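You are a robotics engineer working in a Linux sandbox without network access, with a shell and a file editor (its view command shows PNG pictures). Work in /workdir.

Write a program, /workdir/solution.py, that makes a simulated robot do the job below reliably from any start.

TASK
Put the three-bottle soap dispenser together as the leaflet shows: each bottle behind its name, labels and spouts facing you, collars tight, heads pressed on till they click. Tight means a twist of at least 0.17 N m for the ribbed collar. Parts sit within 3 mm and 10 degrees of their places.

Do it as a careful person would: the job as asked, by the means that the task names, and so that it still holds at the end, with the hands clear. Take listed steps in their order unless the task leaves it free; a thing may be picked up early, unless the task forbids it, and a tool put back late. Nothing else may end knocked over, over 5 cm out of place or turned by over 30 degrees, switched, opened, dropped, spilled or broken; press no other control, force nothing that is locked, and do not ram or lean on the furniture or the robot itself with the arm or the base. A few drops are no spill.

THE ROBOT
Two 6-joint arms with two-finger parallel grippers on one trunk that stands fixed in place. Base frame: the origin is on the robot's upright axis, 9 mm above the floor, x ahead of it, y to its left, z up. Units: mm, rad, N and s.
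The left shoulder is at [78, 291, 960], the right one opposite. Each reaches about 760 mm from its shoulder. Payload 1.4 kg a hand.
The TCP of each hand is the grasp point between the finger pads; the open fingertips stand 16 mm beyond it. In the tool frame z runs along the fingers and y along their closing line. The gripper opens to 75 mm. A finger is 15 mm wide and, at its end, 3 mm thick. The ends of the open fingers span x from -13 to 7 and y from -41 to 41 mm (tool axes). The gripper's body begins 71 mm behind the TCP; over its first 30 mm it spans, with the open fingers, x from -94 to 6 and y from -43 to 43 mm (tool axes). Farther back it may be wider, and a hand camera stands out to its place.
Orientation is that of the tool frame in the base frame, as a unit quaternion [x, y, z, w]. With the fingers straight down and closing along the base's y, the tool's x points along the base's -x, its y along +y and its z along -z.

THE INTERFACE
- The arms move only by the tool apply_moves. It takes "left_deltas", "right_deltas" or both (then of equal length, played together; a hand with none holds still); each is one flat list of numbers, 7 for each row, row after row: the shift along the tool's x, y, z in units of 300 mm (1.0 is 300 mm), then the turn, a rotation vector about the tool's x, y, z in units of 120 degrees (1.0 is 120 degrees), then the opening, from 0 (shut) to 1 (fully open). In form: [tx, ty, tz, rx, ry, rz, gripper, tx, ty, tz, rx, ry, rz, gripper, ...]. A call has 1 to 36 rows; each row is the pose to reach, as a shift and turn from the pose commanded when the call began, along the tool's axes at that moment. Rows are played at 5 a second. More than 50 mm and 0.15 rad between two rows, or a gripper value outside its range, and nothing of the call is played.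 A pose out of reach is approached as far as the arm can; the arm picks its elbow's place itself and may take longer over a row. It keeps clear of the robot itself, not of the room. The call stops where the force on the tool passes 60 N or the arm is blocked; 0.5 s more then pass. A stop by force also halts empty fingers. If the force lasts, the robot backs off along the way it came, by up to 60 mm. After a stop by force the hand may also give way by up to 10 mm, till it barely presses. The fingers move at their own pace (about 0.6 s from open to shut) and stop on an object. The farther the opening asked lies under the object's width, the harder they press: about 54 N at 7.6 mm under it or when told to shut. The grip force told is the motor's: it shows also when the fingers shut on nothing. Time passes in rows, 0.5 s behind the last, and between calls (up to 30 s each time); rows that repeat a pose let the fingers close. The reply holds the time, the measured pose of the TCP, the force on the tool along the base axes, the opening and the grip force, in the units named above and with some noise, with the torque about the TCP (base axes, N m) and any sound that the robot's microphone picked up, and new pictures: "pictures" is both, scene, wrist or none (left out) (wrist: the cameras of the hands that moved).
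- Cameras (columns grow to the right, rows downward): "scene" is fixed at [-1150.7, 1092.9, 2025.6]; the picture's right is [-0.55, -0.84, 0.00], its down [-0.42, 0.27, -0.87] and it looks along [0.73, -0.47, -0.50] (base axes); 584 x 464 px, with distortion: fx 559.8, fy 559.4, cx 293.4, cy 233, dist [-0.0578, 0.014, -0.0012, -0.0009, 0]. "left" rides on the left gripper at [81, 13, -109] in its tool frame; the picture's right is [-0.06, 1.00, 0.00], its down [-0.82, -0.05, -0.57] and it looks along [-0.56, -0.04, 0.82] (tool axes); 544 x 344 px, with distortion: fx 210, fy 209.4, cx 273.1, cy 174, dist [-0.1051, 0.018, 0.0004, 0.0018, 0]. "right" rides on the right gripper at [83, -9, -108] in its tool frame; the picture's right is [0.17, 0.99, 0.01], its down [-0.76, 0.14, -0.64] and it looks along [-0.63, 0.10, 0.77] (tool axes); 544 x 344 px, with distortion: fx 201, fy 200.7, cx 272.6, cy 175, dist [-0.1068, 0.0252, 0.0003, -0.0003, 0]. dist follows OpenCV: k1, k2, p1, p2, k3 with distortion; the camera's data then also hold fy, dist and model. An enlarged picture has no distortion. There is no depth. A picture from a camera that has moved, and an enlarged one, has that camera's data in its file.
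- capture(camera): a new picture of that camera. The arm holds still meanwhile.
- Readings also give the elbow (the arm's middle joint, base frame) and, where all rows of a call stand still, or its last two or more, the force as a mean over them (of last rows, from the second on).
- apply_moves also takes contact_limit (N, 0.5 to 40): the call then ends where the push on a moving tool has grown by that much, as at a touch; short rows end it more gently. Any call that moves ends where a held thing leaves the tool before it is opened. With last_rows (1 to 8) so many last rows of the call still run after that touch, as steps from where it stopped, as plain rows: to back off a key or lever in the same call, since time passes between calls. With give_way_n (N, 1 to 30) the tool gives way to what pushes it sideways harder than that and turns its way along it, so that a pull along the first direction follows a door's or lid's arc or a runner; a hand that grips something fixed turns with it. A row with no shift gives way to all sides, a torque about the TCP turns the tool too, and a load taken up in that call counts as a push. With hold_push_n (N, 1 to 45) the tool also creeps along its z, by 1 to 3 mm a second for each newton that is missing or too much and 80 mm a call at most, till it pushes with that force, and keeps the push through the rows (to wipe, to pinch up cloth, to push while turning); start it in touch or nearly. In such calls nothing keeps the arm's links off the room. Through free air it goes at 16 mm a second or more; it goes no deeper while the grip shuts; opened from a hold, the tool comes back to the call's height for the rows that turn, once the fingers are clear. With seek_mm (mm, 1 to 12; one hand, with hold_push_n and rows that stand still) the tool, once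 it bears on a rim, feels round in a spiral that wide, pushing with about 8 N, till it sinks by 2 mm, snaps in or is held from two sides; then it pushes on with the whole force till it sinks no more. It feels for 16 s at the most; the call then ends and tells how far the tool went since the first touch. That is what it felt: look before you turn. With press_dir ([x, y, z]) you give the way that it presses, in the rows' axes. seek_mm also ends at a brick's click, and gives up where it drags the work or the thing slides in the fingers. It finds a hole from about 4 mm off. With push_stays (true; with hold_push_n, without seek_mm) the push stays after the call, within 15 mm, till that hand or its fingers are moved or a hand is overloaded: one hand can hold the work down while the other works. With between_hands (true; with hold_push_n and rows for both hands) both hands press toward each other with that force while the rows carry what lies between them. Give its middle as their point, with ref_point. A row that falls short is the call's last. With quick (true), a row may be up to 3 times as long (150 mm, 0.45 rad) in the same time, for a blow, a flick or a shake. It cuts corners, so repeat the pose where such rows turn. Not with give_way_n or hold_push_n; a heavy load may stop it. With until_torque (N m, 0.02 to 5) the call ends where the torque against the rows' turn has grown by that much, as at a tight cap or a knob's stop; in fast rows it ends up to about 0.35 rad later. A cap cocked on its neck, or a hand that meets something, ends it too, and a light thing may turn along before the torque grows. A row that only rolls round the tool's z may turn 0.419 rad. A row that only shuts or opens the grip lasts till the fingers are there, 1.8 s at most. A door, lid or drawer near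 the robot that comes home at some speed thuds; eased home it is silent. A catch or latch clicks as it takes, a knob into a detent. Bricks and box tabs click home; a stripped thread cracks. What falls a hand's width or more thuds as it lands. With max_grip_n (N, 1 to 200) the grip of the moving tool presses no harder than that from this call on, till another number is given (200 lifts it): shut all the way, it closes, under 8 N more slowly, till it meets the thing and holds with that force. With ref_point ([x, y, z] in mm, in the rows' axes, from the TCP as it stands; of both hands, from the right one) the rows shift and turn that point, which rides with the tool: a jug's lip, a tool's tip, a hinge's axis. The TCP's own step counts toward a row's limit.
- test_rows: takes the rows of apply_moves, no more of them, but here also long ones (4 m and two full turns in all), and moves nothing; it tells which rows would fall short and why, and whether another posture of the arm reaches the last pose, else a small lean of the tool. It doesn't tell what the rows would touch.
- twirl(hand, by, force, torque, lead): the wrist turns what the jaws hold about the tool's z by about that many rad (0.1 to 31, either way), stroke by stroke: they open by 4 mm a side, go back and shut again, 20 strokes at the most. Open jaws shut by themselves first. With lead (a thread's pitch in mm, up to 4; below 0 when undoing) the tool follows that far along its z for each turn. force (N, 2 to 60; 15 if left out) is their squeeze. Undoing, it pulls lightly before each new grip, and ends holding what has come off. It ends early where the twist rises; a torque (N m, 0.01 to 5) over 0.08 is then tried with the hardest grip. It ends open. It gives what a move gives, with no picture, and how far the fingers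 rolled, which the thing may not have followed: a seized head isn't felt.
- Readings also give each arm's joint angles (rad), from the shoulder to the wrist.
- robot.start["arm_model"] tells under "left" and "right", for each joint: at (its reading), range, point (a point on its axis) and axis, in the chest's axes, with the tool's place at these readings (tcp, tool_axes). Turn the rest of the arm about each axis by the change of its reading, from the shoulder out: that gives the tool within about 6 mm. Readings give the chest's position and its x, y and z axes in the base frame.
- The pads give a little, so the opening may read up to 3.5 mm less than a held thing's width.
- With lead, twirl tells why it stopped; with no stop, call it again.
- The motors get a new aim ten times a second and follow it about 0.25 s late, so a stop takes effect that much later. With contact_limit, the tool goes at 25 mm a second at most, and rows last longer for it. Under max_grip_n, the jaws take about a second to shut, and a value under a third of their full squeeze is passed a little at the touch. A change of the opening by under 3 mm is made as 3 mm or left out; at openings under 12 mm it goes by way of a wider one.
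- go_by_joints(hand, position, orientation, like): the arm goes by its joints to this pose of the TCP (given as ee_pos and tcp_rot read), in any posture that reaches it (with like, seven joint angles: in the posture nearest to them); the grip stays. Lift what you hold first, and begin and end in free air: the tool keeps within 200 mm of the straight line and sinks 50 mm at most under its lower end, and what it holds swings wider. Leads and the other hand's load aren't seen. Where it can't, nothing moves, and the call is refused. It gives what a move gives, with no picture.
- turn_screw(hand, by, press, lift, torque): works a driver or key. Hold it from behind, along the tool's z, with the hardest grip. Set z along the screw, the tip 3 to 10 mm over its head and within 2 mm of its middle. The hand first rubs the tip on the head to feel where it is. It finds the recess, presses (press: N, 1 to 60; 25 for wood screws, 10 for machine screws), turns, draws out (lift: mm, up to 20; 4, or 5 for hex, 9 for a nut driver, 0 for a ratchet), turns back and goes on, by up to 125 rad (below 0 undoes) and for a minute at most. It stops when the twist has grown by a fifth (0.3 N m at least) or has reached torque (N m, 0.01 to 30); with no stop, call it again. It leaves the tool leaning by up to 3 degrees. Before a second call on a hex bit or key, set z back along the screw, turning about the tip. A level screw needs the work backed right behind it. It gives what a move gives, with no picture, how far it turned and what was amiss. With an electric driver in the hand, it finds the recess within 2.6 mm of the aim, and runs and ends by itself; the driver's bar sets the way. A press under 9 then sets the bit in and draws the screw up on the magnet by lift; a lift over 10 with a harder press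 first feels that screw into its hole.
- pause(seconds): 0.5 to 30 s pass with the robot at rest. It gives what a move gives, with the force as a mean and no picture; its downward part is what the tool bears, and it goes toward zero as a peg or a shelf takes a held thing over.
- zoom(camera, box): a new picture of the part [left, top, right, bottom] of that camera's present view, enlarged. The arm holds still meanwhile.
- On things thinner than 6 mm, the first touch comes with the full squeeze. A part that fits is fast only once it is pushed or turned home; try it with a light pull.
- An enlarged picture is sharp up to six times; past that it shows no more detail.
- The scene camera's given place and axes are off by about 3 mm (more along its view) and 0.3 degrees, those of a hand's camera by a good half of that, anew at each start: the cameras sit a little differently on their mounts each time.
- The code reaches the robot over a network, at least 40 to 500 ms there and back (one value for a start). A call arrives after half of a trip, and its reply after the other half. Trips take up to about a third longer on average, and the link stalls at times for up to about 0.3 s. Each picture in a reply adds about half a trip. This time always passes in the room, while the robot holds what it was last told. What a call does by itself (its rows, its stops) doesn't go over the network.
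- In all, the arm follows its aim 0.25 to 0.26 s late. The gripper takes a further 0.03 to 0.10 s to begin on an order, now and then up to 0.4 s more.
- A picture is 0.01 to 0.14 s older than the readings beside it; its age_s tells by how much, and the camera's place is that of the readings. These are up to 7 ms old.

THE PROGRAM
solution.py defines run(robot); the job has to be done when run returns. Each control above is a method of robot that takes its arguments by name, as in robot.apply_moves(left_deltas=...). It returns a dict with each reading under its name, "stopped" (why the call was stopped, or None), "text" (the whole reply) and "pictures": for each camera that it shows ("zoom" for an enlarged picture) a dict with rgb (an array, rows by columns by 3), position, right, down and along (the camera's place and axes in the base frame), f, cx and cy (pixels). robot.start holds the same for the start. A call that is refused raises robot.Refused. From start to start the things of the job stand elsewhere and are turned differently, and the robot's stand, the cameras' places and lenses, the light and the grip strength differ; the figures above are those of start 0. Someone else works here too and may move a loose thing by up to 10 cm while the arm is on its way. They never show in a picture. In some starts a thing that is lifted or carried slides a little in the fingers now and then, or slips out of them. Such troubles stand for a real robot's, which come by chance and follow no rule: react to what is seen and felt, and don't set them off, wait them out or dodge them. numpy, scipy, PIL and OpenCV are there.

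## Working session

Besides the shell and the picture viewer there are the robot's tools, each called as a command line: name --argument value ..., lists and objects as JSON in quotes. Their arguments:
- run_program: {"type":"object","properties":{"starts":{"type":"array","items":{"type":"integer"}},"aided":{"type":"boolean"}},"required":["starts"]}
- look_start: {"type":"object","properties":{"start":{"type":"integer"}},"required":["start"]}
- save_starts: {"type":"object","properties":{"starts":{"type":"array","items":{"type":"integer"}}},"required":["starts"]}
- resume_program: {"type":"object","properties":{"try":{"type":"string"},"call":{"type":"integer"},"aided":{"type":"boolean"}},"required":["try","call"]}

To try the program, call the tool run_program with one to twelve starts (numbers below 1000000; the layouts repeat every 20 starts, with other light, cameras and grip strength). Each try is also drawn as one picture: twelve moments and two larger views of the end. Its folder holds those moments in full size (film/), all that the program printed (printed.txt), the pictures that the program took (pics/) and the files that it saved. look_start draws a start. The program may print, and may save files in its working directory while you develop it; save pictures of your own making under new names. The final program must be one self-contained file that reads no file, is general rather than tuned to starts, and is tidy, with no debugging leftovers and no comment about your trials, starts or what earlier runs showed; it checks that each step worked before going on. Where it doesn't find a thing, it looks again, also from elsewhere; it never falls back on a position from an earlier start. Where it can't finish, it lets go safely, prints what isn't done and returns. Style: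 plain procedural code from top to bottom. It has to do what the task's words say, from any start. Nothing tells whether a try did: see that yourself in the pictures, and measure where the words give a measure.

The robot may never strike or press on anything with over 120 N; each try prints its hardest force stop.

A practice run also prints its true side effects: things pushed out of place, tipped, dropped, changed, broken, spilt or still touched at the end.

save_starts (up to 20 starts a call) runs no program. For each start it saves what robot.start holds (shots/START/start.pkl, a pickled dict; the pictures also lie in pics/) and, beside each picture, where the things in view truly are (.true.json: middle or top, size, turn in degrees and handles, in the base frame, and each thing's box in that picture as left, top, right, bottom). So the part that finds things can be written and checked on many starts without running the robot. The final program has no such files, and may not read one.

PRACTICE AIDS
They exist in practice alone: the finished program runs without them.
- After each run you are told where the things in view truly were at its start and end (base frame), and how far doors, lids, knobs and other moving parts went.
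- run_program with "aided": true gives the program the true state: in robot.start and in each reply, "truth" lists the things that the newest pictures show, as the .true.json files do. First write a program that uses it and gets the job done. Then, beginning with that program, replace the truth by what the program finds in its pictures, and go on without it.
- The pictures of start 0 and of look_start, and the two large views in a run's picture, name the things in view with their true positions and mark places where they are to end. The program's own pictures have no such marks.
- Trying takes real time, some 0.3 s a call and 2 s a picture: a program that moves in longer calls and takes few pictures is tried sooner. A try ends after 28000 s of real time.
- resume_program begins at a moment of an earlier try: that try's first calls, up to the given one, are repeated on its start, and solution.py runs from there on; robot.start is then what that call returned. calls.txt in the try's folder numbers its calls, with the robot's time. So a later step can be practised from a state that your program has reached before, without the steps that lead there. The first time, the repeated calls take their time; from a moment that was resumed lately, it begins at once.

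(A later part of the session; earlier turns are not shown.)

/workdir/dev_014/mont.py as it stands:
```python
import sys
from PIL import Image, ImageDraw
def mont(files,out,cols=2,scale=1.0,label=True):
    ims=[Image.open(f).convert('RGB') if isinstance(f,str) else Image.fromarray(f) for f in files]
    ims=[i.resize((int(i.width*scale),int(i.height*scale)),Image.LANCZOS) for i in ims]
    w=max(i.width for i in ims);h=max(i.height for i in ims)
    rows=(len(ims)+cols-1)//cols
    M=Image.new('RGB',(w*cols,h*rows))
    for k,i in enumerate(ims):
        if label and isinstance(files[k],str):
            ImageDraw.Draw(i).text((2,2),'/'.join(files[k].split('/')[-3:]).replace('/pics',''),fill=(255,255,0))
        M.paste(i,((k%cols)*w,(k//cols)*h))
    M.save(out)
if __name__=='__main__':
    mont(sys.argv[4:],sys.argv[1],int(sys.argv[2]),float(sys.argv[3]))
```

```bash
cd /workdir && cat dev/track.py dev/kit.py
```

```text
# What is known so far: the robot, each arm's readings, the calibration and the loose things.
STATE = {}
ARMS = {}
THINGS = []

# The calibration is one Kalman filter: the kit's place, turn and scale, then for each arm
# six joint offsets, three sags under weight and six joint plays that change as the arm moves.
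BLOCK = {"left": 5, "right": 20}
OFFSET_SIGMA = [0.015, 0.018, 0.018, 0.05, 0.03, 0.035]
SAG, SAG_SIGMA = [0.0012, 0.0012, 0.005], [0.0005, 0.001, 0.004]
PLAY_SIGMA = np.array([0.003, 0.002, 0.002, 0.005, 0.005, 0.006])
EYE = np.eye(4)


def reset(robot):
    STATE.clear()
    THINGS.clear()
    STATE.update(robot=robot, clicks=0, dice=np.random.default_rng(0))
    STATE["theta"] = np.r_[0, 0, 0, 0, 1.0, ([0] * 6 + SAG + [0] * 6) * 2]
    STATE["spread"] = np.diag(np.r_[3, 3, 3, 0.003, 0.003, (OFFSET_SIGMA + SAG_SIGMA + list(PLAY_SIGMA)) * 2] ** 2)
    ARMS.update(left={}, right={})
    take_readings(robot.start)
    for arm in ARMS.values():
        arm.update(aim=arm["q"], doubt=1.0, opening=1.0)


def to_kit(T, theta=None):
    theta = STATE["theta"] if theta is None else theta
    R = rot(2, -theta[3])
    return pose(R @ T[:3, :3], R @ (T[:3, 3] - theta[:3]) / theta[4])


def to_base(T):
    theta, T = STATE["theta"], T.copy()
    T[..., :3, 3] *= theta[4]
    return pose(rot(2, theta[3]), theta[:3]) @ T


def scale():
    return STATE["theta"][4]


def joint_error(hand, q, theta=None):
    """How far the joints truly stand from their readings."""
    part = (STATE["theta"] if theta is None else theta)[BLOCK[hand]:]
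    pitch = q[..., 1:4].sum(-1)
    wrist = (0.97 + 0.52 * np.cos(q[..., 4])) * np.sin(pitch)
    elbow = wrist + 5.1 * np.sin(q[..., 1] + q[..., 2] - BEND)
    weight = np.stack([0 * pitch, elbow + 8.5 * np.sin(q[..., 1]), elbow, wrist, 0.52 * np.sin(q[..., 4]) * np.cos(pitch), 0 * pitch], -1)
    return part[:6] + part[[6, 6, 7, 8, 8, 8]] * weight + part[9:15]


def true_pose(hand, q=None, theta=None):
    q = ARMS[hand]["q"] if q is None else q
    return fk(hand, q + joint_error(hand, q, theta))


def hand_pose(hand, q=None, theta=None, mount=EYE):
    """Where the tool, or a thing mounted on it, truly is in the kit's frame."""
    return to_kit(true_pose(hand, q, theta) @ mount, theta)


def joints_for(hand, T):
    """The joint readings at which the tool truly stands at a pose of the kit's frame."""
    q = ik(hand, to_base(T))
    return q - joint_error(hand, q - joint_error(hand, q))


def take_readings(reply):
    for hand, arm in ARMS.items():
        q, T = read_joints(reply, hand), read_pose(reply, hand)
        model, weight = fk(hand, q), np.array([6.0] * 3 + [1000.0] * 3)
        A = jacobian(hand, q) * weight[:, None]
        miss = between(model, T) * weight
        q = q + np.linalg.solve(A.T @ A + np.eye(6) / 0.0007 ** 2, A.T @ miss)
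        moved = np.abs(q - arm.get("q", q))
        keep = np.ones(len(STATE["theta"]))
        play = BLOCK[hand] + 9 + np.arange(6)
        keep[play] = np.exp(-moved.sum() / 0.8 - np.minimum(moved / 0.05, 0.15))
        STATE["theta"] *= np.where(moved.sum() > 0.1, keep, 1)
        STATE["spread"] *= np.outer(keep, keep)
        STATE["spread"][play, play] += (1 - keep[play] ** 2) * PLAY_SIGMA ** 2
        arm.update(q=q, read=T, width=reply[hand + "_gripper_width"], force=np.array(reply[hand + "_ft_force"]))


def hand_hulls(width):
    """Corners of convex pieces of the gripper, in the tool's frame."""
    tip = [(5, 0, 15.5), (-6.5, 0, 15.5), (5.5, 2.8, 15.3), (-6.5, 2.8, 15.3)]
    knee = [(5.5, 0, -11), (-26.5, 0, -11), (5.5, 7.3, -11), (-26.5, 7.3, -11)]
    root = [(5.5, 0, -72), (-88, 0, -66), (5.5, 32, -69), (-88, 25, -72)]
    reach = max(50.0, width / 2 + 30)
    hulls = [np.array([(x, y, z) for x in (-94, 7) for y in (-reach, reach) for z in (-69, -125)], float)]
    for side in (-1, 1):
        hulls += [(np.array(piece, float) + [0, width / 2, 0]) * [1, side, 1] for piece in (tip + knee, knee + root)]
    return hulls


def make_view(picture, camera=None, T=None):
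    """A picture made ready for measuring: its tones, the grippers' mask and the camera's pose T in the kit's frame."""
    view = dict(picture, camera=camera, T=T, mask=np.zeros(picture["rgb"].shape[:2], np.uint8))
    view["tone"] = cv2.GaussianBlur(16 * np.sqrt(picture["rgb"].astype(np.float32) + 10), (0, 0), 0.6)
    if camera in ARMS:
        for hand, arm in ARMS.items():
            tool = EYE if hand == camera else inv(true_pose(camera)) @ true_pose(hand)
            for corners in hand_hulls(arm["width"]):
                points = apply(inv(ARMS[camera]["mount"]) @ tool, ((corners[:, None] + corners) / 2).reshape(-1, 3))
                if hand == camera or points[:, 2].min() > 20:
                    cv2.fillConvexPoly(view["mask"], cv2.convexHull(to_pixels(view, points).round().astype(np.int32)), 1)
        margin = 2 * int(2.5 + view["f"] / 250) + 1
        view["mask"] = cv2.dilate(view["mask"], np.ones((margin, margin), np.uint8))
    return view


def calibrate_mount(hand, pictures):
    """Finds the camera's true place on the hand from the outlines of the fingers."""
    arm = ARMS[hand]
    given = inv(fk(hand, arm["q"])) @ camera_pose(pictures[0])
    lines = [((4, 0, 15.25), (-4, 0, 15.3), (0, -1, 0)), ((-8.35, 0, 13), (-27.85, 0, -13), (0, -1, 0)), ((5.5, 2.9, 14), (5.5, 7.15, -10), (0, 1, 0)),
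             ((5.5, 9.3, -16), (5.5, 21.4, -45), (0, 1, 0)), ((5.5, 0.5, 15.05), (5.5, 2.2, 15.05), (1, 0, 1))]
    gap = np.array([0, arm["width"] / 2, 0])
    shapes = [stroke((a + gap) * flip, (b + gap) * flip, out * flip) for a, b, out in lines for flip in np.array([(1, -1, 1), (1, 1, 1)])]
    views = [make_view(picture) for picture in pictures]
    jobs = [{"view": view, "shapes": shapes, "poses": lambda x: (shifted(given, x), EYE), "cue": -view["tone"].mean(2)} for view in views]
    x, _, found = fit(jobs, [2] * 3 + [0.003] * 3, [12, 6, 3, 2])
    arm["mount"] = shifted(given, x) if share(found) > 0.4 else given


def share(found):
    return found[:, 0].sum() / max(found[:, 1].sum(), 1)


def standing(skip=None):
    """Shapes and poses of all that stands on the table."""
    loose = [(SHAPES[thing["kind"]], thing["T"]) for thing in THINGS if thing is not skip and not thing.get("hand")]
    return [(MAT, EYE), (HOLDER, EYE), (RACK, EYE)] + loose


def in_hands(skip=None):
    return [(SHAPES[thing["kind"]], hand_pose(thing["hand"]) @ thing["grip"]) for thing in THINGS if thing is not skip and thing.get("hand")]


def mat_cue(view):
    return cv2.GaussianBlur(0.5 * view["tone"][..., 2] - view["tone"][..., 0], (0, 0), 0.8)


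def landmark_jobs(views, camera):
    """Jobs for fit that hold the mat and what stands on it against the views; camera(x) is the pose tried."""
    jobs, others = [], standing() + in_hands()
    for view in views:
        for number, (shapes, T) in enumerate(standing()):
            job = {"view": view, "shapes": shapes, "others": others, "slack": 0.25 if number < 3 else 1.5, "poses": lambda x, T=T: (camera(x), T)}
            if shapes is MAT:
                jobs.append(dict(job, cue=mat_cue(view), step=5))
            elif number < 3 or in_sight(view, apply(T, [shape["high"] for shape in shapes])).any():
                jobs.append(job)
    return jobs


def camera_doubt(hand):
    """Where the hand's camera should be, a root of that pose's covariance, and the filter's gain for it."""
    theta, P, mount = STATE["theta"], STATE["spread"], ARMS[hand]["mount"]
    expected = hand_pose(hand, mount=mount)
    J = np.zeros((6, len(theta)))
    for k in [*range(5), *range(BLOCK[hand], BLOCK[hand] + 15)]:
        J[:, k] = between(expected, hand_pose(hand, theta=theta + 1e-5 * np.eye(len(theta))[k], mount=mount)) / 1e-5
    root = np.linalg.cholesky(J @ P @ J.T + np.diag([0.15] * 3 + [0.0005] * 3) ** 2)
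    return expected, root, P @ J.T @ inv(root).T


def locate_hand(hand, views):
    """Measures where the hand's camera stands against the kit and takes that into the calibration."""
    expected, L, gain = camera_doubt(hand)
    jobs = landmark_jobs(views, lambda x: shifted(expected, L @ x))
    fixed = [job for job in jobs if job["slack"] < 1 and job["view"] is views[0]]
    unsure = np.linalg.norm(L[3:]) > 0.025
    x, _, found = fit(fixed, np.ones(6), [8, 4, 2])
    if unsure or share(found) < 0.6:
        wide = np.ones(6) * (1 if unsure else 3)
        for begin in np.random.default_rng(0).normal(size=(14, 6)) * wide * np.linspace(0, 1.3, 14)[:, None]:
            begin = fit(fixed[:1], wide, [30, 15, 8], begin)[0] if unsure else begin
            other, _, count = fit(fixed, wide, [10, 6, 4, 2], begin)
            if share(count) - 0.003 * (other / wide) @ (other / wide) > share(found) - 0.003 * (x / wide) @ (x / wide):
                x, found = other, count
    evidence = (share(found) - 0.4) * found[:, 1].sum()
    if share(found) < 0.5 or evidence < (60 if unsure else 8):
        note('  UNPLACED', hand, found.sum(0), unsure)  #dev
        return False
    if x @ x > 30 and evidence > 60:
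        note('  SURPRISE', hand, x, L @ x, found.sum(0))  #dev
        # The arm can't be that far off: the kit may have been pushed.
        camera = shifted(expected, L @ x)
        STATE["spread"][:4, :4] += np.diag([8, 8, 0, 0.02]) ** 2
        expected, L, gain = camera_doubt(hand)
        x = np.linalg.solve(L, between(expected, camera))
    x, information, _ = fit(jobs, np.ones(6), [4, 2], x)
    STATE["theta"] += gain @ x
    STATE["spread"] -= gain @ (np.eye(6) - inv(np.eye(6) + information)) @ gain.T
    for view in views:
        view["T"] = shifted(expected, L @ x)
    return True


def find_kit(view, camera, sigma):
    """Looks for the mat in a view whose camera has about this pose in the base frame, and begins the calibration."""
    cell, height = 6.0, 746.0
    xs, ys = np.arange(-300, 1300, cell), np.arange(-1200, 1200, cell)
    grid = np.stack([*np.meshgrid(xs, ys), np.full((len(ys), len(xs)), height)], -1)
    placed = dict(view, T=camera)
    flat = cv2.GaussianBlur(sample(mat_cue(view), project(placed, grid)), (0, 0), 1.3)
    seen = cv2.erode(in_sight(placed, grid.reshape(-1, 3)).reshape(flat.shape).astype(np.uint8), np.ones((5, 5), np.uint8))
    dy, dx = np.gradient(flat)
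    dx, dy = (d * seen / (np.hypot(dx, dy) + 2.0) for d in (dx, dy))
    peaks = []
    for yaw in np.radians(np.arange(-170, -10, 2.0)):
        kernels = np.zeros((2, 171, 171), np.float32)
        corners = np.array([(-1, -1), (1, -1), (1, 1), (-1, 1), (-1, -1)]) * MAT[0]["high"][:2] @ rot(2, yaw)[:2, :2].T * 0.97 / cell
        for a, b in zip(corners, corners[1:]):
            for kernel, inward in zip(kernels, unit(b - a)[::-1] * [-1, 1]):
                cv2.line(kernel, (a + 85).round().astype(int), (b + 85).round().astype(int), float(inward))
        score = sum(cv2.filter2D(d, -1, kernel, borderType=cv2.BORDER_CONSTANT) for d, kernel in zip((dx, dy), kernels))
        _, top, _, (column, row) = cv2.minMaxLoc(score)
        peaks.append((top / np.hypot(*kernels).sum(), xs[column], ys[row], yaw))
    tries = []
    for _, x, y, yaw in sorted(peaks, reverse=True)[:8]:
        def placing(p, begin=np.array([x, y, height, yaw, 0.97])):
            return to_kit(shifted(camera, p[5:]), begin + p[:5])
        widths = np.array([30, 30, 12, 0.05, 0.03] + [sigma[0]] * 3 + [sigma[1]] * 3)
        jobs = landmark_jobs([view], placing)
        p, information, found = fit(jobs, widths, [4, 2], fit(jobs[:1], widths, [16, 8, 4])[0])
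        tries.append((share(found[:1]) + share(found[1:]), [x, y, height, yaw, 0.97] + p[:5], inv(information + np.diag(widths ** -2)), placing(p)))
    quality, kit, covariance, T = max(tries, key=lambda entry: entry[0])
    if quality < 0.9:
        return False
    STATE["theta"][:5] = kit
    STATE["spread"][:5, :5] += covariance[:5, :5]
    view["T"] = T
    return True


# The kit in its own units, which are millimetres but for a common scale that is measured at each start.
# The origin lies on the mat under the holder's middle: x to the right, y to the back, z up.
PITCH, POST_X = 68.0, 114.0
SEATS = (-PITCH, 0.0, PITCH)
NECK_Z = 136.2
MAT = [box(-440, 440, -164.6, 164.6, -8, 0, edges="outline")]
HOLDER = ([box(-124.2, 124.2, -42, 42, 0, 14.1), box(-97.2, 97.2, -29.3, -25.95, 14.1, 47.7), box(-97.2, 97.2, 25.95, 29.3, 14.1, 47.7)]
          + [box(a, b, -25.95, 25.95, 14.1, 47.7) for a, b in ((-97.2, -93.95), (-42.05, -25.95), (25.95, 42.05), (93.95, 97.2))]
          + [rod(3.9, 14.1, 129.7, x) for x in (-POST_X, POST_X)]
          + [box(x - 29, x + 29, -29.95, -29.85, 23, 39, edges="outline") for x in SEATS])
RACK = [box(225.4, 375, 90.1, 129.9, 104.2, 110.1), box(225.4, 232.7, 90.1, 129.9, 0, 104.2), box(367.7, 375, 90.1, 129.9, 0, 104.2)]
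SHAPES = {
    "bottle": [box(-25, 25, -25, 25, -0.35, 100.5, (5.8, 5.8, 2.1)), rod(11.5, 100, 122), hole(7.2, 122)],
    "plate": [box(-125, 125, -20, 20, 0, 6)] + [hole(12.85, 6, x) for x in SEATS] + [hole(4.45, 6, x) for x in (-POST_X, POST_X)],
    "stem": [rod(2.5, 0, 66, edges="outline"), rod(6.5, 74, 105.2, edges="outline"), rod(10.95, 105.2, 107.2),
             rod(6.8, 107.2, 127.2, rounding=0.8), rod(3.95, 127.2, 138, rounding=0.8)],
    "collar": [rod(16.55, 0, 16.2, rounding=0.8), hole(7.3, 16.2)],
    "head": [rod(12.9, 15, 21, rounding=1.7), rod(10.9, 0, 15), box(-3.95, 3.95, -33.9, -8, 14.1, 20, 1.7)],
}
```

```bash
cd /workdir && cat dev/plan.py dev/see.py
```

```text
# The point of the finger pads that meets a part, and what else there is to keep clear of.
PAD = np.array([-1.0, 0.0, 8.5])
TABLE = [box(-2000, 2000, -2000, 2000, -500, 0), box(-500, 500, 200, 500, 0, 290), box(-900, -490, -100, 500, 0, 80)]
TRUNK = [box(-300, 140, -410, 410, 810, 910), box(-300, 70, -110, 110, 0, 1700)]
JOINT_MARGIN = np.array([0.1, 0.1, 0.3, 0.05, 0.15, 0.08])
LEANS = np.arange(-0.5, 1.65, 0.1)

# Ways to take each kind of part: the point held, the heading, the width there, the opening before, and whether
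# the part can be mounted so. Each is repeated round the part's axis so many times. LIFT frees a part from its seat.
HOLDS = {
    "bottle": (36, [((0, 0, 113), 0, 23, 46, True)]),
    "plate": (2, [((x, 0, 5), 0, 40, 58, True) for x in (-34, 34)] + [((x, 0, z), np.pi / 2, 42, 63, False) for x in (-34, 34) for z in (7, 10.5)]),
    "stem": (36, [((0, 0, 119), 0, 13.4, 36, True)]),
    "collar": (36, [((0, 0, 11.5), 0, 34, 50, True)]),
    "head": (36, [((0, 0, 16), 0, 26, 44, True)]),
}
LIFT = {"bottle": 60, "plate": 45, "stem": 125, "collar": 60, "head": 45}
BEST_LEAN = {"bottle": 0.2, "plate": 0.3, "stem": 0.5, "collar": 0.35, "head": 0.25}
REGRIP_COST = 1.5


def hand_balls(hand, width):
    """Balls (x, y, z, radius) that cover the hand, in the tool's frame and the kit's units."""
    blade = [(14, 1.6, (4, -5)), (7, 2.2, (3.5, -3, -10.5)), (-1, 2.9, (3, -6, -16)), (-10, 3.6, (2, -10, -22)),
             (-22, 6, (0, -14, -29)), (-37, 9, (-3, -20, -42)), (-55, 13, (-7, -34, -62))]
    balls = [(x, side * (width / 2 + r), z, r) for z, r, xs in blade for x in xs for side in (-1, 1)]
    balls += [(x, y, -88, 18) for x in (-10, -44, -78) for y in (-32, 0, 32)]
    balls += [(-44, 0, -125, 38), (-44, 0, -170, 42), (20, 0, -135, 18), (55, 0, -135, 18), (*apply(ARMS[hand]["mount"], (0, 0, -22)), 24)]
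    return np.array(balls) / scale()


def part_balls(kind, T):
    """Small balls on a grid through a part."""
    grids = [np.meshgrid(*[np.linspace(a, b, int((b - a) / 16) + 2) for a, b in zip(shape["low"] + 2, shape["high"] - 2)])
             for shape in SHAPES[kind] if shape["kind"] != "hole"]
    points = apply(T, np.vstack([np.stack(grid, -1).reshape(-1, 3) for grid in grids]))
    return np.c_[points, np.full(len(points), 2.0)]


def obstacles(skip=None):
    trunk = [dict(shape, low=shape["low"] / scale(), high=shape["high"] / scale()) for shape in TRUNK]
    return [(TABLE, EYE), (trunk, to_kit(EYE))] + standing(skip)[1:]


def gaps(tools, balls, things):
    """For each tool pose and each ball, the room left to the nearest of the things."""
    points = balls[:, :3] @ np.swapaxes(tools[..., :3, :3], -1, -2) + tools[..., None, :3, 3]
    least = np.full(points.shape[:-1], np.inf)
    for shapes, T in things:
        local = apply(inv(T), points)
        for shape in shapes:
            if shape["kind"] != "hole":
                offset, half = np.abs(local - (shape["low"] + shape["high"]) / 2), (shape["high"] - shape["low"]) / 2
                x, y, z = np.moveaxis(np.maximum(offset - half, 0), -1, 0)
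                flat = np.hypot(x, y) if shape["kind"] == "box" else np.maximum(np.hypot(offset[..., 0], offset[..., 1]) - half[1], 0)
                least = np.minimum(least, np.hypot(flat, z))
    return least - balls[:, 3]


def strain(hand, tools):
    """How awkward tool poses are for an arm: infinite where it can't take them."""
    q = joints_for(hand, tools)
    room = np.minimum(q - LOW, HIGH - q) - JOINT_MARGIN
    cost = ([0, 0.5, 3, 1, 1, 1] * np.exp(-np.maximum(room, 0) / [0.2, 0.2, 0.3, 0.15, 0.3, 0.2])).sum(-1)
    return np.where((room > 0).all(-1), cost + 0.3 * q[..., 4] ** 2 + 0.15 * q[..., 5] ** 2, np.inf)


def wrist_lever(hand, tools):
    """How far the fingers stand out from under the wrist, whose joints are the softest."""
    q = joints_for(hand, tools)
    outward = np.stack([np.cos(q[..., 0]), np.sin(q[..., 0])], -1)
    return np.linalg.norm(tools[..., :2, :3] @ (PAD - WRIST) + LINK * np.sin(q[..., 1:4].sum(-1))[..., None] * outward, axis=-1)


def crowding(hand, tools, opening, things):
    """What it costs that the hand comes near things: infinite where it would touch."""
    balls = hand_balls(hand, opening * scale())
    room = (gaps(tools, balls, things) - np.clip((10 - balls[:, 2]) / 12, 0.3, 4)) / np.clip(-balls[:, 2] / 10, 2, 8)
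    return np.where(room.min(-1) > 0, 2 * np.exp(-np.maximum(room.min(-1), 0)), np.inf)


def holds(kind, deeper=0):
    """All ways to hold a part: the tool's poses in its frame, by turn and by way, and for each way its data."""
    count, ways = HOLDS[kind]
    ways = [{"tool": pose(facing(heading, lean), point) @ pose(p=([0, 0, deeper] - PAD) / scale()), "lean": lean, "width": width, "opening": opening, "mounts": mounts}
            for point, heading, width, opening, mounts in ways for lean in LEANS]
    turns = np.array([pose(rot(2, 2 * np.pi * k / count)) for k in range(count)])
    return turns[:, None] @ np.array([way["tool"] for way in ways]), ways


def own_costs(kind):
    """Infinite for each way to hold a part in which the part itself is in the hand's way."""
    tools, ways = holds(kind)
    costs = np.array([crowding("left", tools[:, k], way["width"] + 6, [(SHAPES[kind], EYE)]) for k, way in enumerate(ways)]).T
    return np.where(np.isfinite(costs) | [not way["mounts"] and way["lean"] < 0.85 for way in ways], 0, np.inf)


def hold_costs(hand, thing, T, deeper=0):
    """The cost of each way to hold a part at this pose, and to come to it from above."""
    tools, ways = holds(thing["kind"], deeper)
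    tools = T @ tools
    costs = np.maximum(strain(hand, tools), 0.5 * strain(hand, raised(tools, LIFT[thing["kind"]])))
    for opening in {way["opening"] for way in ways}:
        chosen = np.isfinite(costs) & [way["opening"] == opening for way in ways]
        costs[chosen] += np.max([crowding(hand, raised(tools[chosen], rise), opening, obstacles(thing)) for rise in (0, 20, 45)], 0)
    return costs + [(way["lean"] - BEST_LEAN[thing["kind"]]) ** 2 for way in ways]


def by_turn(first, second):
    """Costs of taking a part at one pose and leaving it at another, for each turn about its axis on the way."""
    return np.array([first + np.roll(second, -k, 0) for k in range(len(first))])


def resting_places(thing):
    """Where a part can be put down to be taken anew."""
    if thing["kind"] == "plate":
        return [pose(p=(x, 0, NECK_Z)) for x in (-PITCH / 2, PITCH / 2)]
    if thing["kind"] == "stem":
        return []
    places = np.array([pose(p=(x, y, 0)) for x in range(-300, 301, 60) for y in (-115, -40)])
    return list(places[gaps(places, np.array([[0, 0, 10, 50.0]]), standing(thing)[1:])[:, 0] > 0])


def plan_move(thing, goal):
    """The next move that brings a part to its goal, or to a resting place from which it gets there better."""
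    kind = thing["kind"]
    tools, ways = holds(kind)
    count, own = len(tools), own_costs(kind)
    fits = np.where((np.arange(count) == 0) | (kind not in ("bottle", "head")), 0, np.inf)
    take = {hand: hold_costs(hand, thing, thing["T"]) + own for hand in ARMS}
    give = {hand: 2 * hold_costs(hand, thing, goal) + own + [0 if way["mounts"] else np.inf for way in ways] for hand in ARMS}
    if kind == "head":
        give = {hand: give[hand] + (wrist_lever(hand, goal @ tools) / 70) ** 2 for hand in ARMS}
    plans = [(by_turn(take[hand], give[hand]) + fits[:, None, None], hand, goal) for hand in ARMS]
    if min(plan[0].min() for plan in plans) > REGRIP_COST:
        for place in resting_places(thing):
            rest = {hand: hold_costs(hand, thing, place) for hand in ARMS}
            onward = np.min([by_turn(give[hand], rest[hand]).min((1, 2)) for hand in ARMS], 0)
            onward = by_turn(fits, onward).min(1) + REGRIP_COST * (1 + thing.get("rests", 0))
            plans += [(by_turn(take[hand], rest[hand]) + onward[:, None, None], hand, place) for hand in ARMS]
    costs, hand, place = min(plans, key=lambda plan: plan[0].min())
    turn, heading, way = np.unravel_index(costs.argmin(), costs.shape)
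    return dict(ways[way], cost=costs.min(), hand=hand, tool=tools[heading, way], last=place is goal, to=place @ pose(rot(2, 2 * np.pi * turn / count)))


# For each kind of part: points inside it, its usual colours against the mat's (see tint) with their spreads,
# the step in which it is searched for, and the turn after which it looks the same.
CORE = {
    "bottle": [(x, y, z) for x in (-18, 18) for y in (-18, 18) for z in range(8, 100, 12)],
    "plate": [(x, y, 5) for x in range(-100, 101, 20) for y in (-16, 16)],
    "stem": [(0, 0, z) for z in range(75, 136, 3)],
    "collar": [(12 * np.cos(a), 12 * np.sin(a), 16) for a in np.arange(12) * np.pi / 6],
    "head": [(7 * np.cos(a), 7 * np.sin(a), z) for a in np.arange(6) * np.pi / 3 for z in (4, 16)],
}
TINTS = {
    "bottle": [((-0.2, -0.1, -0.22), (0.4, 0.07, 0.1)), ((0.4, 0.13, -0.05), (0.3, 0.06, 0.08)), ((-0.4, 0.45, -0.45), (0.4, 0.1, 0.22))],
    "plate": [((0.35, -0.12, 0.2), (0.25, 0.07, 0.06))],
    "stem": [((0.2, 0.14, -0.05), (0.45, 0.07, 0.09))],
    "collar": [((0.55, 0.08, 0.05), (0.25, 0.05, 0.05))],
    "head": [((-0.6, 0.12, 0), (0.4, 0.06, 0.07))],
}
SEARCH_STEP = {"bottle": 5.0, "plate": 6.0, "stem": 3.0, "collar": 3.0, "head": 3.5}
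TURN_ALIKE = {"bottle": np.pi / 2, "plate": np.pi, "stem": 0.0, "collar": 0.0, "head": 2 * np.pi}


def zoom(camera, view, pixels):
    """An enlarged picture of the part of a view that holds these pixels."""
    size = np.array(view["rgb"].shape[1::-1], float)
    pixels = np.clip(pixels, 0, size)
    half = size * np.clip((np.ptp(pixels, axis=0) / size).max() + 0.06, 1 / 6, 0.7) / 2
    middle = np.clip((pixels.min(0) + pixels.max(0)) / 2, half, size - half)
    return call("zoom", camera=camera, box=[int(value) for value in (*(middle - half), *(middle + half))])["pictures"]["zoom"]


def enlarge(view, points):
    return make_view(zoom(view["camera"], view, project(view, points)), view["camera"], view["T"])


def look(hand, *places):
    """A wide view from a hand and an enlarged one of each set of points, with the camera's pose measured."""
    arm = ARMS[hand]
    views = [make_view(call("capture", camera=hand)["pictures"][hand], hand, hand_pose(hand, mount=arm["mount"]))]
    views += [enlarge(views[0], points) for points in places]
    arm["placed"] = locate_hand(hand, views)
    return views


def where(thing):
    return hand_pose(thing["hand"]) @ thing["grip"] if thing.get("hand") else thing["T"]


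def of_kind(kind):
    return [thing for thing in THINGS if thing["kind"] == kind]


def centre(kind, T):
    return apply(T, np.mean(CORE[kind], 0))


def extent(kind, *poses):
    return np.vstack([part_balls(kind, T)[:, :3] for T in poses])


def part_jobs(thing, views, poses):
    others = standing(thing) + in_hands(thing)
    return [{"view": view, "shapes": SHAPES[thing["kind"]], "others": others, "slack": 0.15, "poses": lambda x, view=view: (view["T"], poses(x))}
            for view in views]


def nudged(T, frame, x):
    """A pose shifted and turned along the axes of a frame."""
    return frame @ shifted(EYE, x) @ inv(frame) @ T


def colour(view, points, others):
    """The logarithm of the usual colour at those of the points that are in sight, or None."""
    seen = in_sight(view, points, others)
    return np.log(np.median(sample(view["rgb"], project(view, points[seen])), 0) + 5.0) if seen.sum() > 3 else None


def tint(view, thing, T):
    """A part's colour against the mat's: brightness, red over green, and blue over green."""
    mat = colour(view, np.array([(x, y, 0.0) for x in range(-420, 421, 20) for y in range(-150, 151, 20)]), standing())
    own = colour(view, apply(T, CORE[thing["kind"]]), standing(thing))
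    if mat is None or own is None:
        return None
    red, green, blue = own - mat
    return np.array([green, red - green, blue - green])


def strangeness(view, thing, T):
    """How far a part's colour is from any that its kind has, in standard deviations."""
    seen = tint(view, thing, T)
    return 2.0 if seen is None else min(np.linalg.norm((seen - mean) / sigma) for mean, sigma in TINTS[thing["kind"]])


def edge_maps(view, reach):
    """For eight directions, how much each pixel is near an edge that faces that way and no other."""
    dx, dy = (cv2.Sobel(view["tone"], -1, k, 1 - k) / 8 for k in (1, 0))
    slopes = np.array([np.linalg.norm(np.cos(a) * dx + np.sin(a) * dy, axis=2) for a in np.arange(8, dtype=np.float32) * np.pi / 8])
    slopes = np.maximum(slopes - 1.5 * np.roll(slopes, 4, 0), 0) ** 2
    size = 2 * max(int(round(reach)), 1) + 1
    maps = np.array([cv2.blur(cv2.dilate(slope / (slope + 6.0), np.ones((size, size), np.uint8)), (3, 3)) for slope in slopes])
    return maps - 0.5 * np.roll(maps, 4, 0)


def search(view, thing, rest, middle, reach):
    """The poses at which a view shows most of a part's edges. It lies as in rest, but shifted and turned."""
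    kind, others, step = thing["kind"], standing(thing) + in_hands(thing), SEARCH_STEP[thing["kind"]]
    radius = np.linalg.norm(extent(kind, rest)[:, :2], axis=1).max()
    period = TURN_ALIKE[kind] if abs(rest[2, 2]) > 0.99 else 2 * np.pi
    yaws = spread(0, period, 2.2 * step / radius)
    offsets = np.array([(x, y, 0) for x in spread(-45, 45, step) for y in spread(-45, 45, step)])
    maps = edge_maps(view, 0.5 * step * view["f"] / np.linalg.norm(view["T"][:3, 3] - [*middle, 0]))
    limit = np.array(view["mask"].shape[::-1]) - 1
    peaks = []
    for x in spread(middle[0] - reach[0], middle[0] + reach[0], 80):
        for y in spread(middle[1] - reach[1], middle[1] + reach[1], 80):
            places = offsets + [x, y, 0]
            places = places[in_sight(view, places + centre(kind, rest) * [0, 0, 1], others if kind != "stem" else ())]
            for yaw in yaws if len(places) else ():
                T = pose(rot(2, yaw), (x, y, 0)) @ rest
                eye = apply(inv(T), view["T"][:3, 3])
                edges = [np.concatenate(column) for column in zip(*[shape_edges(shape, eye, 2.5 * step) for shape in SHAPES[kind]])]
                edges = [column[~hidden([(SHAPES[kind], EYE)], eye, edges[0])] for column in edges]
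                across = edge_pixels(view, inv(view["T"]) @ T, edges)[1]
                facings = np.round(np.arctan2(across[:, 1], across[:, 0]) * 8 / np.pi).astype(int) % 8
                pixels = project(view, places[:, None] + apply(T, edges[0]) - [x, y, 0]).round().astype(int)
                column, row = np.moveaxis(np.clip(pixels, 0, limit), -1, 0)
                scores = np.where((pixels >= 0).all(-1) & (pixels <= limit).all(-1) & (view["mask"][row, column] == 0), maps[facings, row, column], 0.2).mean(1)
                peaks += [(scores[k], pose(rot(2, yaw), places[k]) @ rest) for k in strongest(scores, places, 25, 3)]
    if not peaks:
        return []
    scores, poses = map(np.array, zip(*peaks))
    return [poses[k] for k in strongest(scores, poses[:, :3, 3], 2.5 * step, 12) if scores[k] > 0.2]


def strongest(scores, places, apart, count):
    """The numbers of the best scores whose places lie so far apart."""
    chosen = []
    while len(chosen) < count and scores.max() > -np.inf:
        chosen.append(scores.argmax())
        scores = np.where(np.linalg.norm(places - places[chosen[-1]], axis=1) < apart, -np.inf, scores)
    return chosen


def fit_part(jobs, sigma, starts):
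    """Like fit, from the best of some starts, and on the wide views first, as they reach farther."""
    wide = [job for job in jobs if job["view"].get("dist") is not None]
    camera, T = wide[0]["poses"](np.zeros(len(sigma)))
    pixels = max(sigma[:3]) * wide[0]["view"]["f"] / np.linalg.norm(camera[:3, 3] - T[:3, 3])
    fits = [fit(wide, sigma, [reach for reach in (16, 8, 4) if reach < 2.5 * pixels] + [3, 2], np.r_[x, np.zeros(len(sigma) - 6)]) for x in starts]
    if len(wide) < len(jobs):
        fits = [fit(jobs, sigma, [8, 4, 2], x) for x, _, _ in fits]
    return max(fits, key=lambda entry: share(entry[2]) - 0.002 * np.sum((entry[0] / sigma) ** 2))


def spout_turn(views, T):
    """The turn about its axis that lays a head's spout best on the edges of the views."""
    yaws = np.arange(-0.7, 0.71, 0.025)
    scores = -np.abs(yaws)
    for view in views:
        reach = int(0.5 * view["f"] / np.linalg.norm(view["T"][:3, 3] - T[:3, 3])) + 1
        for k, yaw in enumerate(yaws):
            turned = T @ pose(rot(2, yaw))
            edges = model_edges(view, SHAPES["head"][2:], turned, [(SHAPES["head"][:2], T)], 1.5)
            strength = find_steps(view["tone"], *edge_pixels(view, inv(view["T"]) @ turned, edges), reach)[1][:, 0]
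            scores[k] += np.sum(strength ** 2 / (strength ** 2 + 9.0) - 0.5)
    return yaws[scores.argmax()]


def match(thing, views, T, doubt, free=False):
    """Fits a part near a pose to the views, with its height and tilt if free. Gives its pose and how well it fits, from 0 to 1."""
    kind, upright = thing["kind"], abs(T[2, 2]) > 0.9
    sway = 0.04 if free or (kind == "stem" and upright) else 0.002
    sigma = [doubt, doubt, 4 if free else 0.7, sway, sway, 1e-4 if upright and not TURN_ALIKE[kind] else doubt / 25]

    def refine(T):
        frame = pose(p=centre(kind, T))
        x, _, found = fit_part(part_jobs(thing, views, lambda x: nudged(T, frame, x)), sigma, [np.zeros(6)])
        return nudged(T, frame, x), found[:, 0].sum() / (found[:, 1].sum() + 6.0)

    T, quality = refine(T)
    if kind == "head" and views[1:]:
        T, quality = max((T, quality), refine(T @ pose(rot(2, spout_turn(views, T)))), key=lambda entry: entry[1])
    return T, quality - 0.08 * max(strangeness(views[0], thing, T) - 2, 0)


def shown(view, thing, T):
    """How much of a part at this pose a view would show."""
    return in_sight(view, apply(T, CORE[thing["kind"]]), standing(thing) + in_hands(thing)).mean()


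def lettering(view, T):
    """Whether a bottle at this pose shows a row of letters where its name should be: 3 if so, -1 if not, 0 if not in sight."""
    grid = apply(T, [[(x, -25, z) for x in range(-10, 11)] for z in np.arange(64, 80.1, 0.5)])
    pixels = project(view, grid)
    detail = np.linalg.svd([(pixels[0, -1] - pixels[0, 0]) / 20, (pixels[-1, 0] - pixels[0, 0]) / 16])[1].min()
    slant = unit(grid[0, 0] - view["T"][:3, 3]) @ T[:3, 1]
    if detail < 0.45 or slant < 0.25 or not in_sight(view, grid[::4, ::4].reshape(-1, 3), standing() + in_hands()).all():
        return 0
    grey = cv2.GaussianBlur(np.log(sample(view["rgb"], pixels).mean(2) + 8), (0, 0), 1)
    above, below = grey[7:-7] - grey[14:], grey[7:-7] - grey[:-14]
    return 3 if max(np.median(np.minimum(sign * above, sign * below), 1).max() for sign in (-1, 1)) > 0.07 else -1


def read_labels(views):
    """Gathers what the views tell of each bottle's four faces, and turns its frame so that the label is in front."""
    turns = [pose(rot(2, k * np.pi / 2)) for k in range(4)]
    for thing in of_kind("bottle"):
        signs = thing.get("signs", 0) + np.array([sum(lettering(view, where(thing) @ turn) for view in views) for turn in turns])
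        thing["signs"] = np.roll(signs, -signs.argmax())
        thing.update({key: thing[key] @ turns[signs.argmax()] for key in ("T", "grip") if key in thing})


def pad_frame(thing):
    """A frame between the pads that hold a part: y along the closing line and x level."""
    tool = hand_pose(thing["hand"])
    y = tool[:3, 1]
    x = unit(np.cross(y, [0, 0, 1]))
    return pose(np.array([x, y, np.cross(x, y)]).T, apply(tool, PAD / scale()))


def measure_grip(thing, points):
    """Measures with both cameras how a part sits in the hand and where the hand is. Gives the views."""
    hand = thing["hand"]
    own, far = look(hand, points), look(other(hand), points)
    if not any(arm["placed"] for arm in ARMS.values()):
        raise Failed("the holder isn't seen where it was")
    far = far if ARMS[other(hand)]["placed"] else []
    camera, L, gain = camera_doubt(hand)
    for view in own:
        view["T"] = camera
    if thing["kind"] == "head":
        T, quality = match(thing, own, where(thing), 2, free=True)
        thing["grip"] = thing["grip"] @ pose(rot(2, between(where(thing), T)[5] * (quality > 0.55)))
    T, frame = where(thing), pad_frame(thing)
    jobs = part_jobs(thing, own, lambda x: nudged(T, frame, x))
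    jobs += part_jobs(thing, far, lambda x: shifted(camera, L @ x[6:]) @ inv(camera) @ nudged(T, frame, x))
    sigma = np.array([2.5, 1, 2.5, 0.02, 0.06, 0.05] + [1] * 6)
    slides = [(ahead, 0, -down, 0, swing, 0) for ahead, down, swing in ((0, 6, 0), (0, 3, 0.15), (0, 3, -0.15), (0, 12, 0), (5, 0, 0), (-5, 0, 0))]
    x, information, found = fit_part(jobs, sigma, [np.zeros(6)])
    if share(found[:2]) < 0.7:
        x, information, found = fit_part(jobs, sigma, [x[:6]] + slides)
    note('  grip', x[:6] * [1, 1, 1, 57, 57, 57], 'cam', x[6:], found.tolist(), ARMS[hand]["placed"], round(ARMS[hand]["width"] / scale(), 1))  #dev
    if share(found[:2]) < 0.35:
        raise Failed(f"the {thing['kind']} isn't seen in the hand")
    STATE["theta"] += gain @ x[6:]
    STATE["spread"] -= gain @ (np.eye(6) - inv(information + np.diag(sigma ** -2))[6:, 6:]) @ gain.T
    thing["grip"] = thing["grip"] @ inv(T) @ nudged(T, frame, x)
    for view in own:
        view["T"] = hand_pose(hand, mount=ARMS[hand]["mount"])
    tell(thing)  #dev
    return own + far
```

```bash
cd /workdir && sed -i '/spout_test()  #dev/d' dev/main.py && cat dev/show.sh dev/replay.py && grep -n "TROUBLE\|TEXT\|LOST" runs/015_start208/notes.txt | cut -c1-250
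```

```text
#!/bin/bash
# show.sh run from to [filter-out]
awk -v a=$2 -v b=$3 '{n=substr($1,2)+0} n>=a&&n<=b' /workdir/runs/$1/notes.txt | grep -v -E "${4:-zzzz}" | sed -E 's/ [0-9]+c [0-9.]+m\]/]/; s/ +/ /g; s/; the commanded pose.*//' | cut -c1-${W:-170}
import pickle,sys,cv2,numpy as np
sys.path.insert(0,'/workdir/dev')
from mont import mont
class Stop(BaseException): pass
def entries(run):
    f=open(f'/workdir/runs/{run}/log.pkl','rb'); out=[]
    while True:
        try: out.append(pickle.load(f))
        except Exception: return out
def dec(r): return dict(r,pictures={c:dict(p,rgb=cv2.imdecode(np.frombuffer(p['rgb'],np.uint8),1)) for c,p in r['pictures'].items()})
class Fake:
    offline=True
    class Refused(Exception): pass
    def __init__(s,run,until=10**9): s.L=entries(run); s.n=0; s.t=0; s.start=dec(s.L[0][2]); s.until=until; s.truth=s.start.get('truth')
    def __getattr__(s,name):
        def f(**kw):
            if s.n>=min(s.until,len(s.L)-1): raise Stop()
            s.n+=1; nm,k,r=s.L[s.n]
            if nm!=name: print('DIVERGED at',s.n,nm,name); raise Stop()
            s.t=r.get('time_s',s.t); s.truth=r.get('truth') or s.truth; s.last=dec(r); return s.last
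        return f
def replay(run,until=10**9,src=None,quiet=True,patch=None):
    g={}; fn=src or f'/workdir/runs/{run}/solution.py'; exec(compile(open(fn).read(),fn,'exec'),g); g['Logged']=lambda r:r
    if quiet: g['note']=lambda *a:None
    if patch: patch(g)
    try: g['run'](Fake(run,until))
    except Stop as e:
        tb=e.__traceback__; g['frames']={}
        while tb: g['frames'][tb.tb_frame.f_code.co_name]=tb.tb_frame.f_locals; tb=tb.tb_next
    return g
def upto(run,until,quiet=True,patch=None,src=None):
    import glob
    n=max(k for k in (int(f.split('cp_')[1][:-4]) for f in glob.glob(f'/workdir/runs/{run}/cp_*.pkl')) if k<=until)
    def p(g):
        def reset(r):
            s,a,t=pickle.load(open(f'/workdir/runs/{run}/cp_{n}.pkl','rb')); g['STATE'].update(s,robot=r); g['ARMS'].update(a); g['THINGS'][:]=t; r.n=n
        g['reset']=reset; g['begin']=lambda:None
        if patch: patch(g)
    return replay(run,until,src,quiet,p)
def draw(g,v,things=None,k=1,col=(255,0,255),im=None):
    things=g['standing']()+g['in_hands']() if things is None else things
    im=cv2.resize(v['rgb'],None,fx=k,fy=k,interpolation=cv2.INTER_CUBIC) if im is None else im
    for i,(sh,T) in enumerate(things):
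        e=g['model_edges'](v,sh,T,things[:i]+things[i+1:],5*np.linalg.norm(v['T'][:3,3]-T[:3,3])/v['f'])
        for u in (g['project'](v,g['apply'](T,e[0]))+.5)*k: im[int(u[1]),int(u[0])]=col
    return im
if __name__=='__main__':
    L=entries(sys.argv[1]); ims=[]
    for a in sys.argv[2:]:
        lo,hi=(a.split('-')*2)[:2]
        for i in range(int(lo),min(int(hi)+1,len(L))):
            for c,p in dec(L[i][2])['pictures'].items():
                im=p['rgb'].copy(); cv2.putText(im,f"{i} {L[i][1].get('camera',c)}",(3,14),0,.5,(255,255,0),1); ims.append(im)
    mont(ims,'/workdir/tmp/a.png',3 if len(ims)>4 else 2,1.0 if len(ims)<=9 else .7)
85:[93 235s 52c 6.2m] TROUBLE the bottle's label isn't in front
88:[107 275s 53c 7.4m] TEXT apply_moves ['heard: thud']
92:[112 288s 55c 7.6m] LOST bottle [-396.96  -29.5 ]
93:[112 288s 55c 7.6m] TROUBLE the bottle isn't where it was
113:[146 393s 71c 9.3m] TROUBLE a bottle isn't found
131:[178 504s 86c 11.2m] TROUBLE a bottle isn't found
148:[208 605s 103c 12.9m] TROUBLE a bottle isn't found
164:[237 705s 119c 14.5m] TROUBLE a bottle isn't found
```

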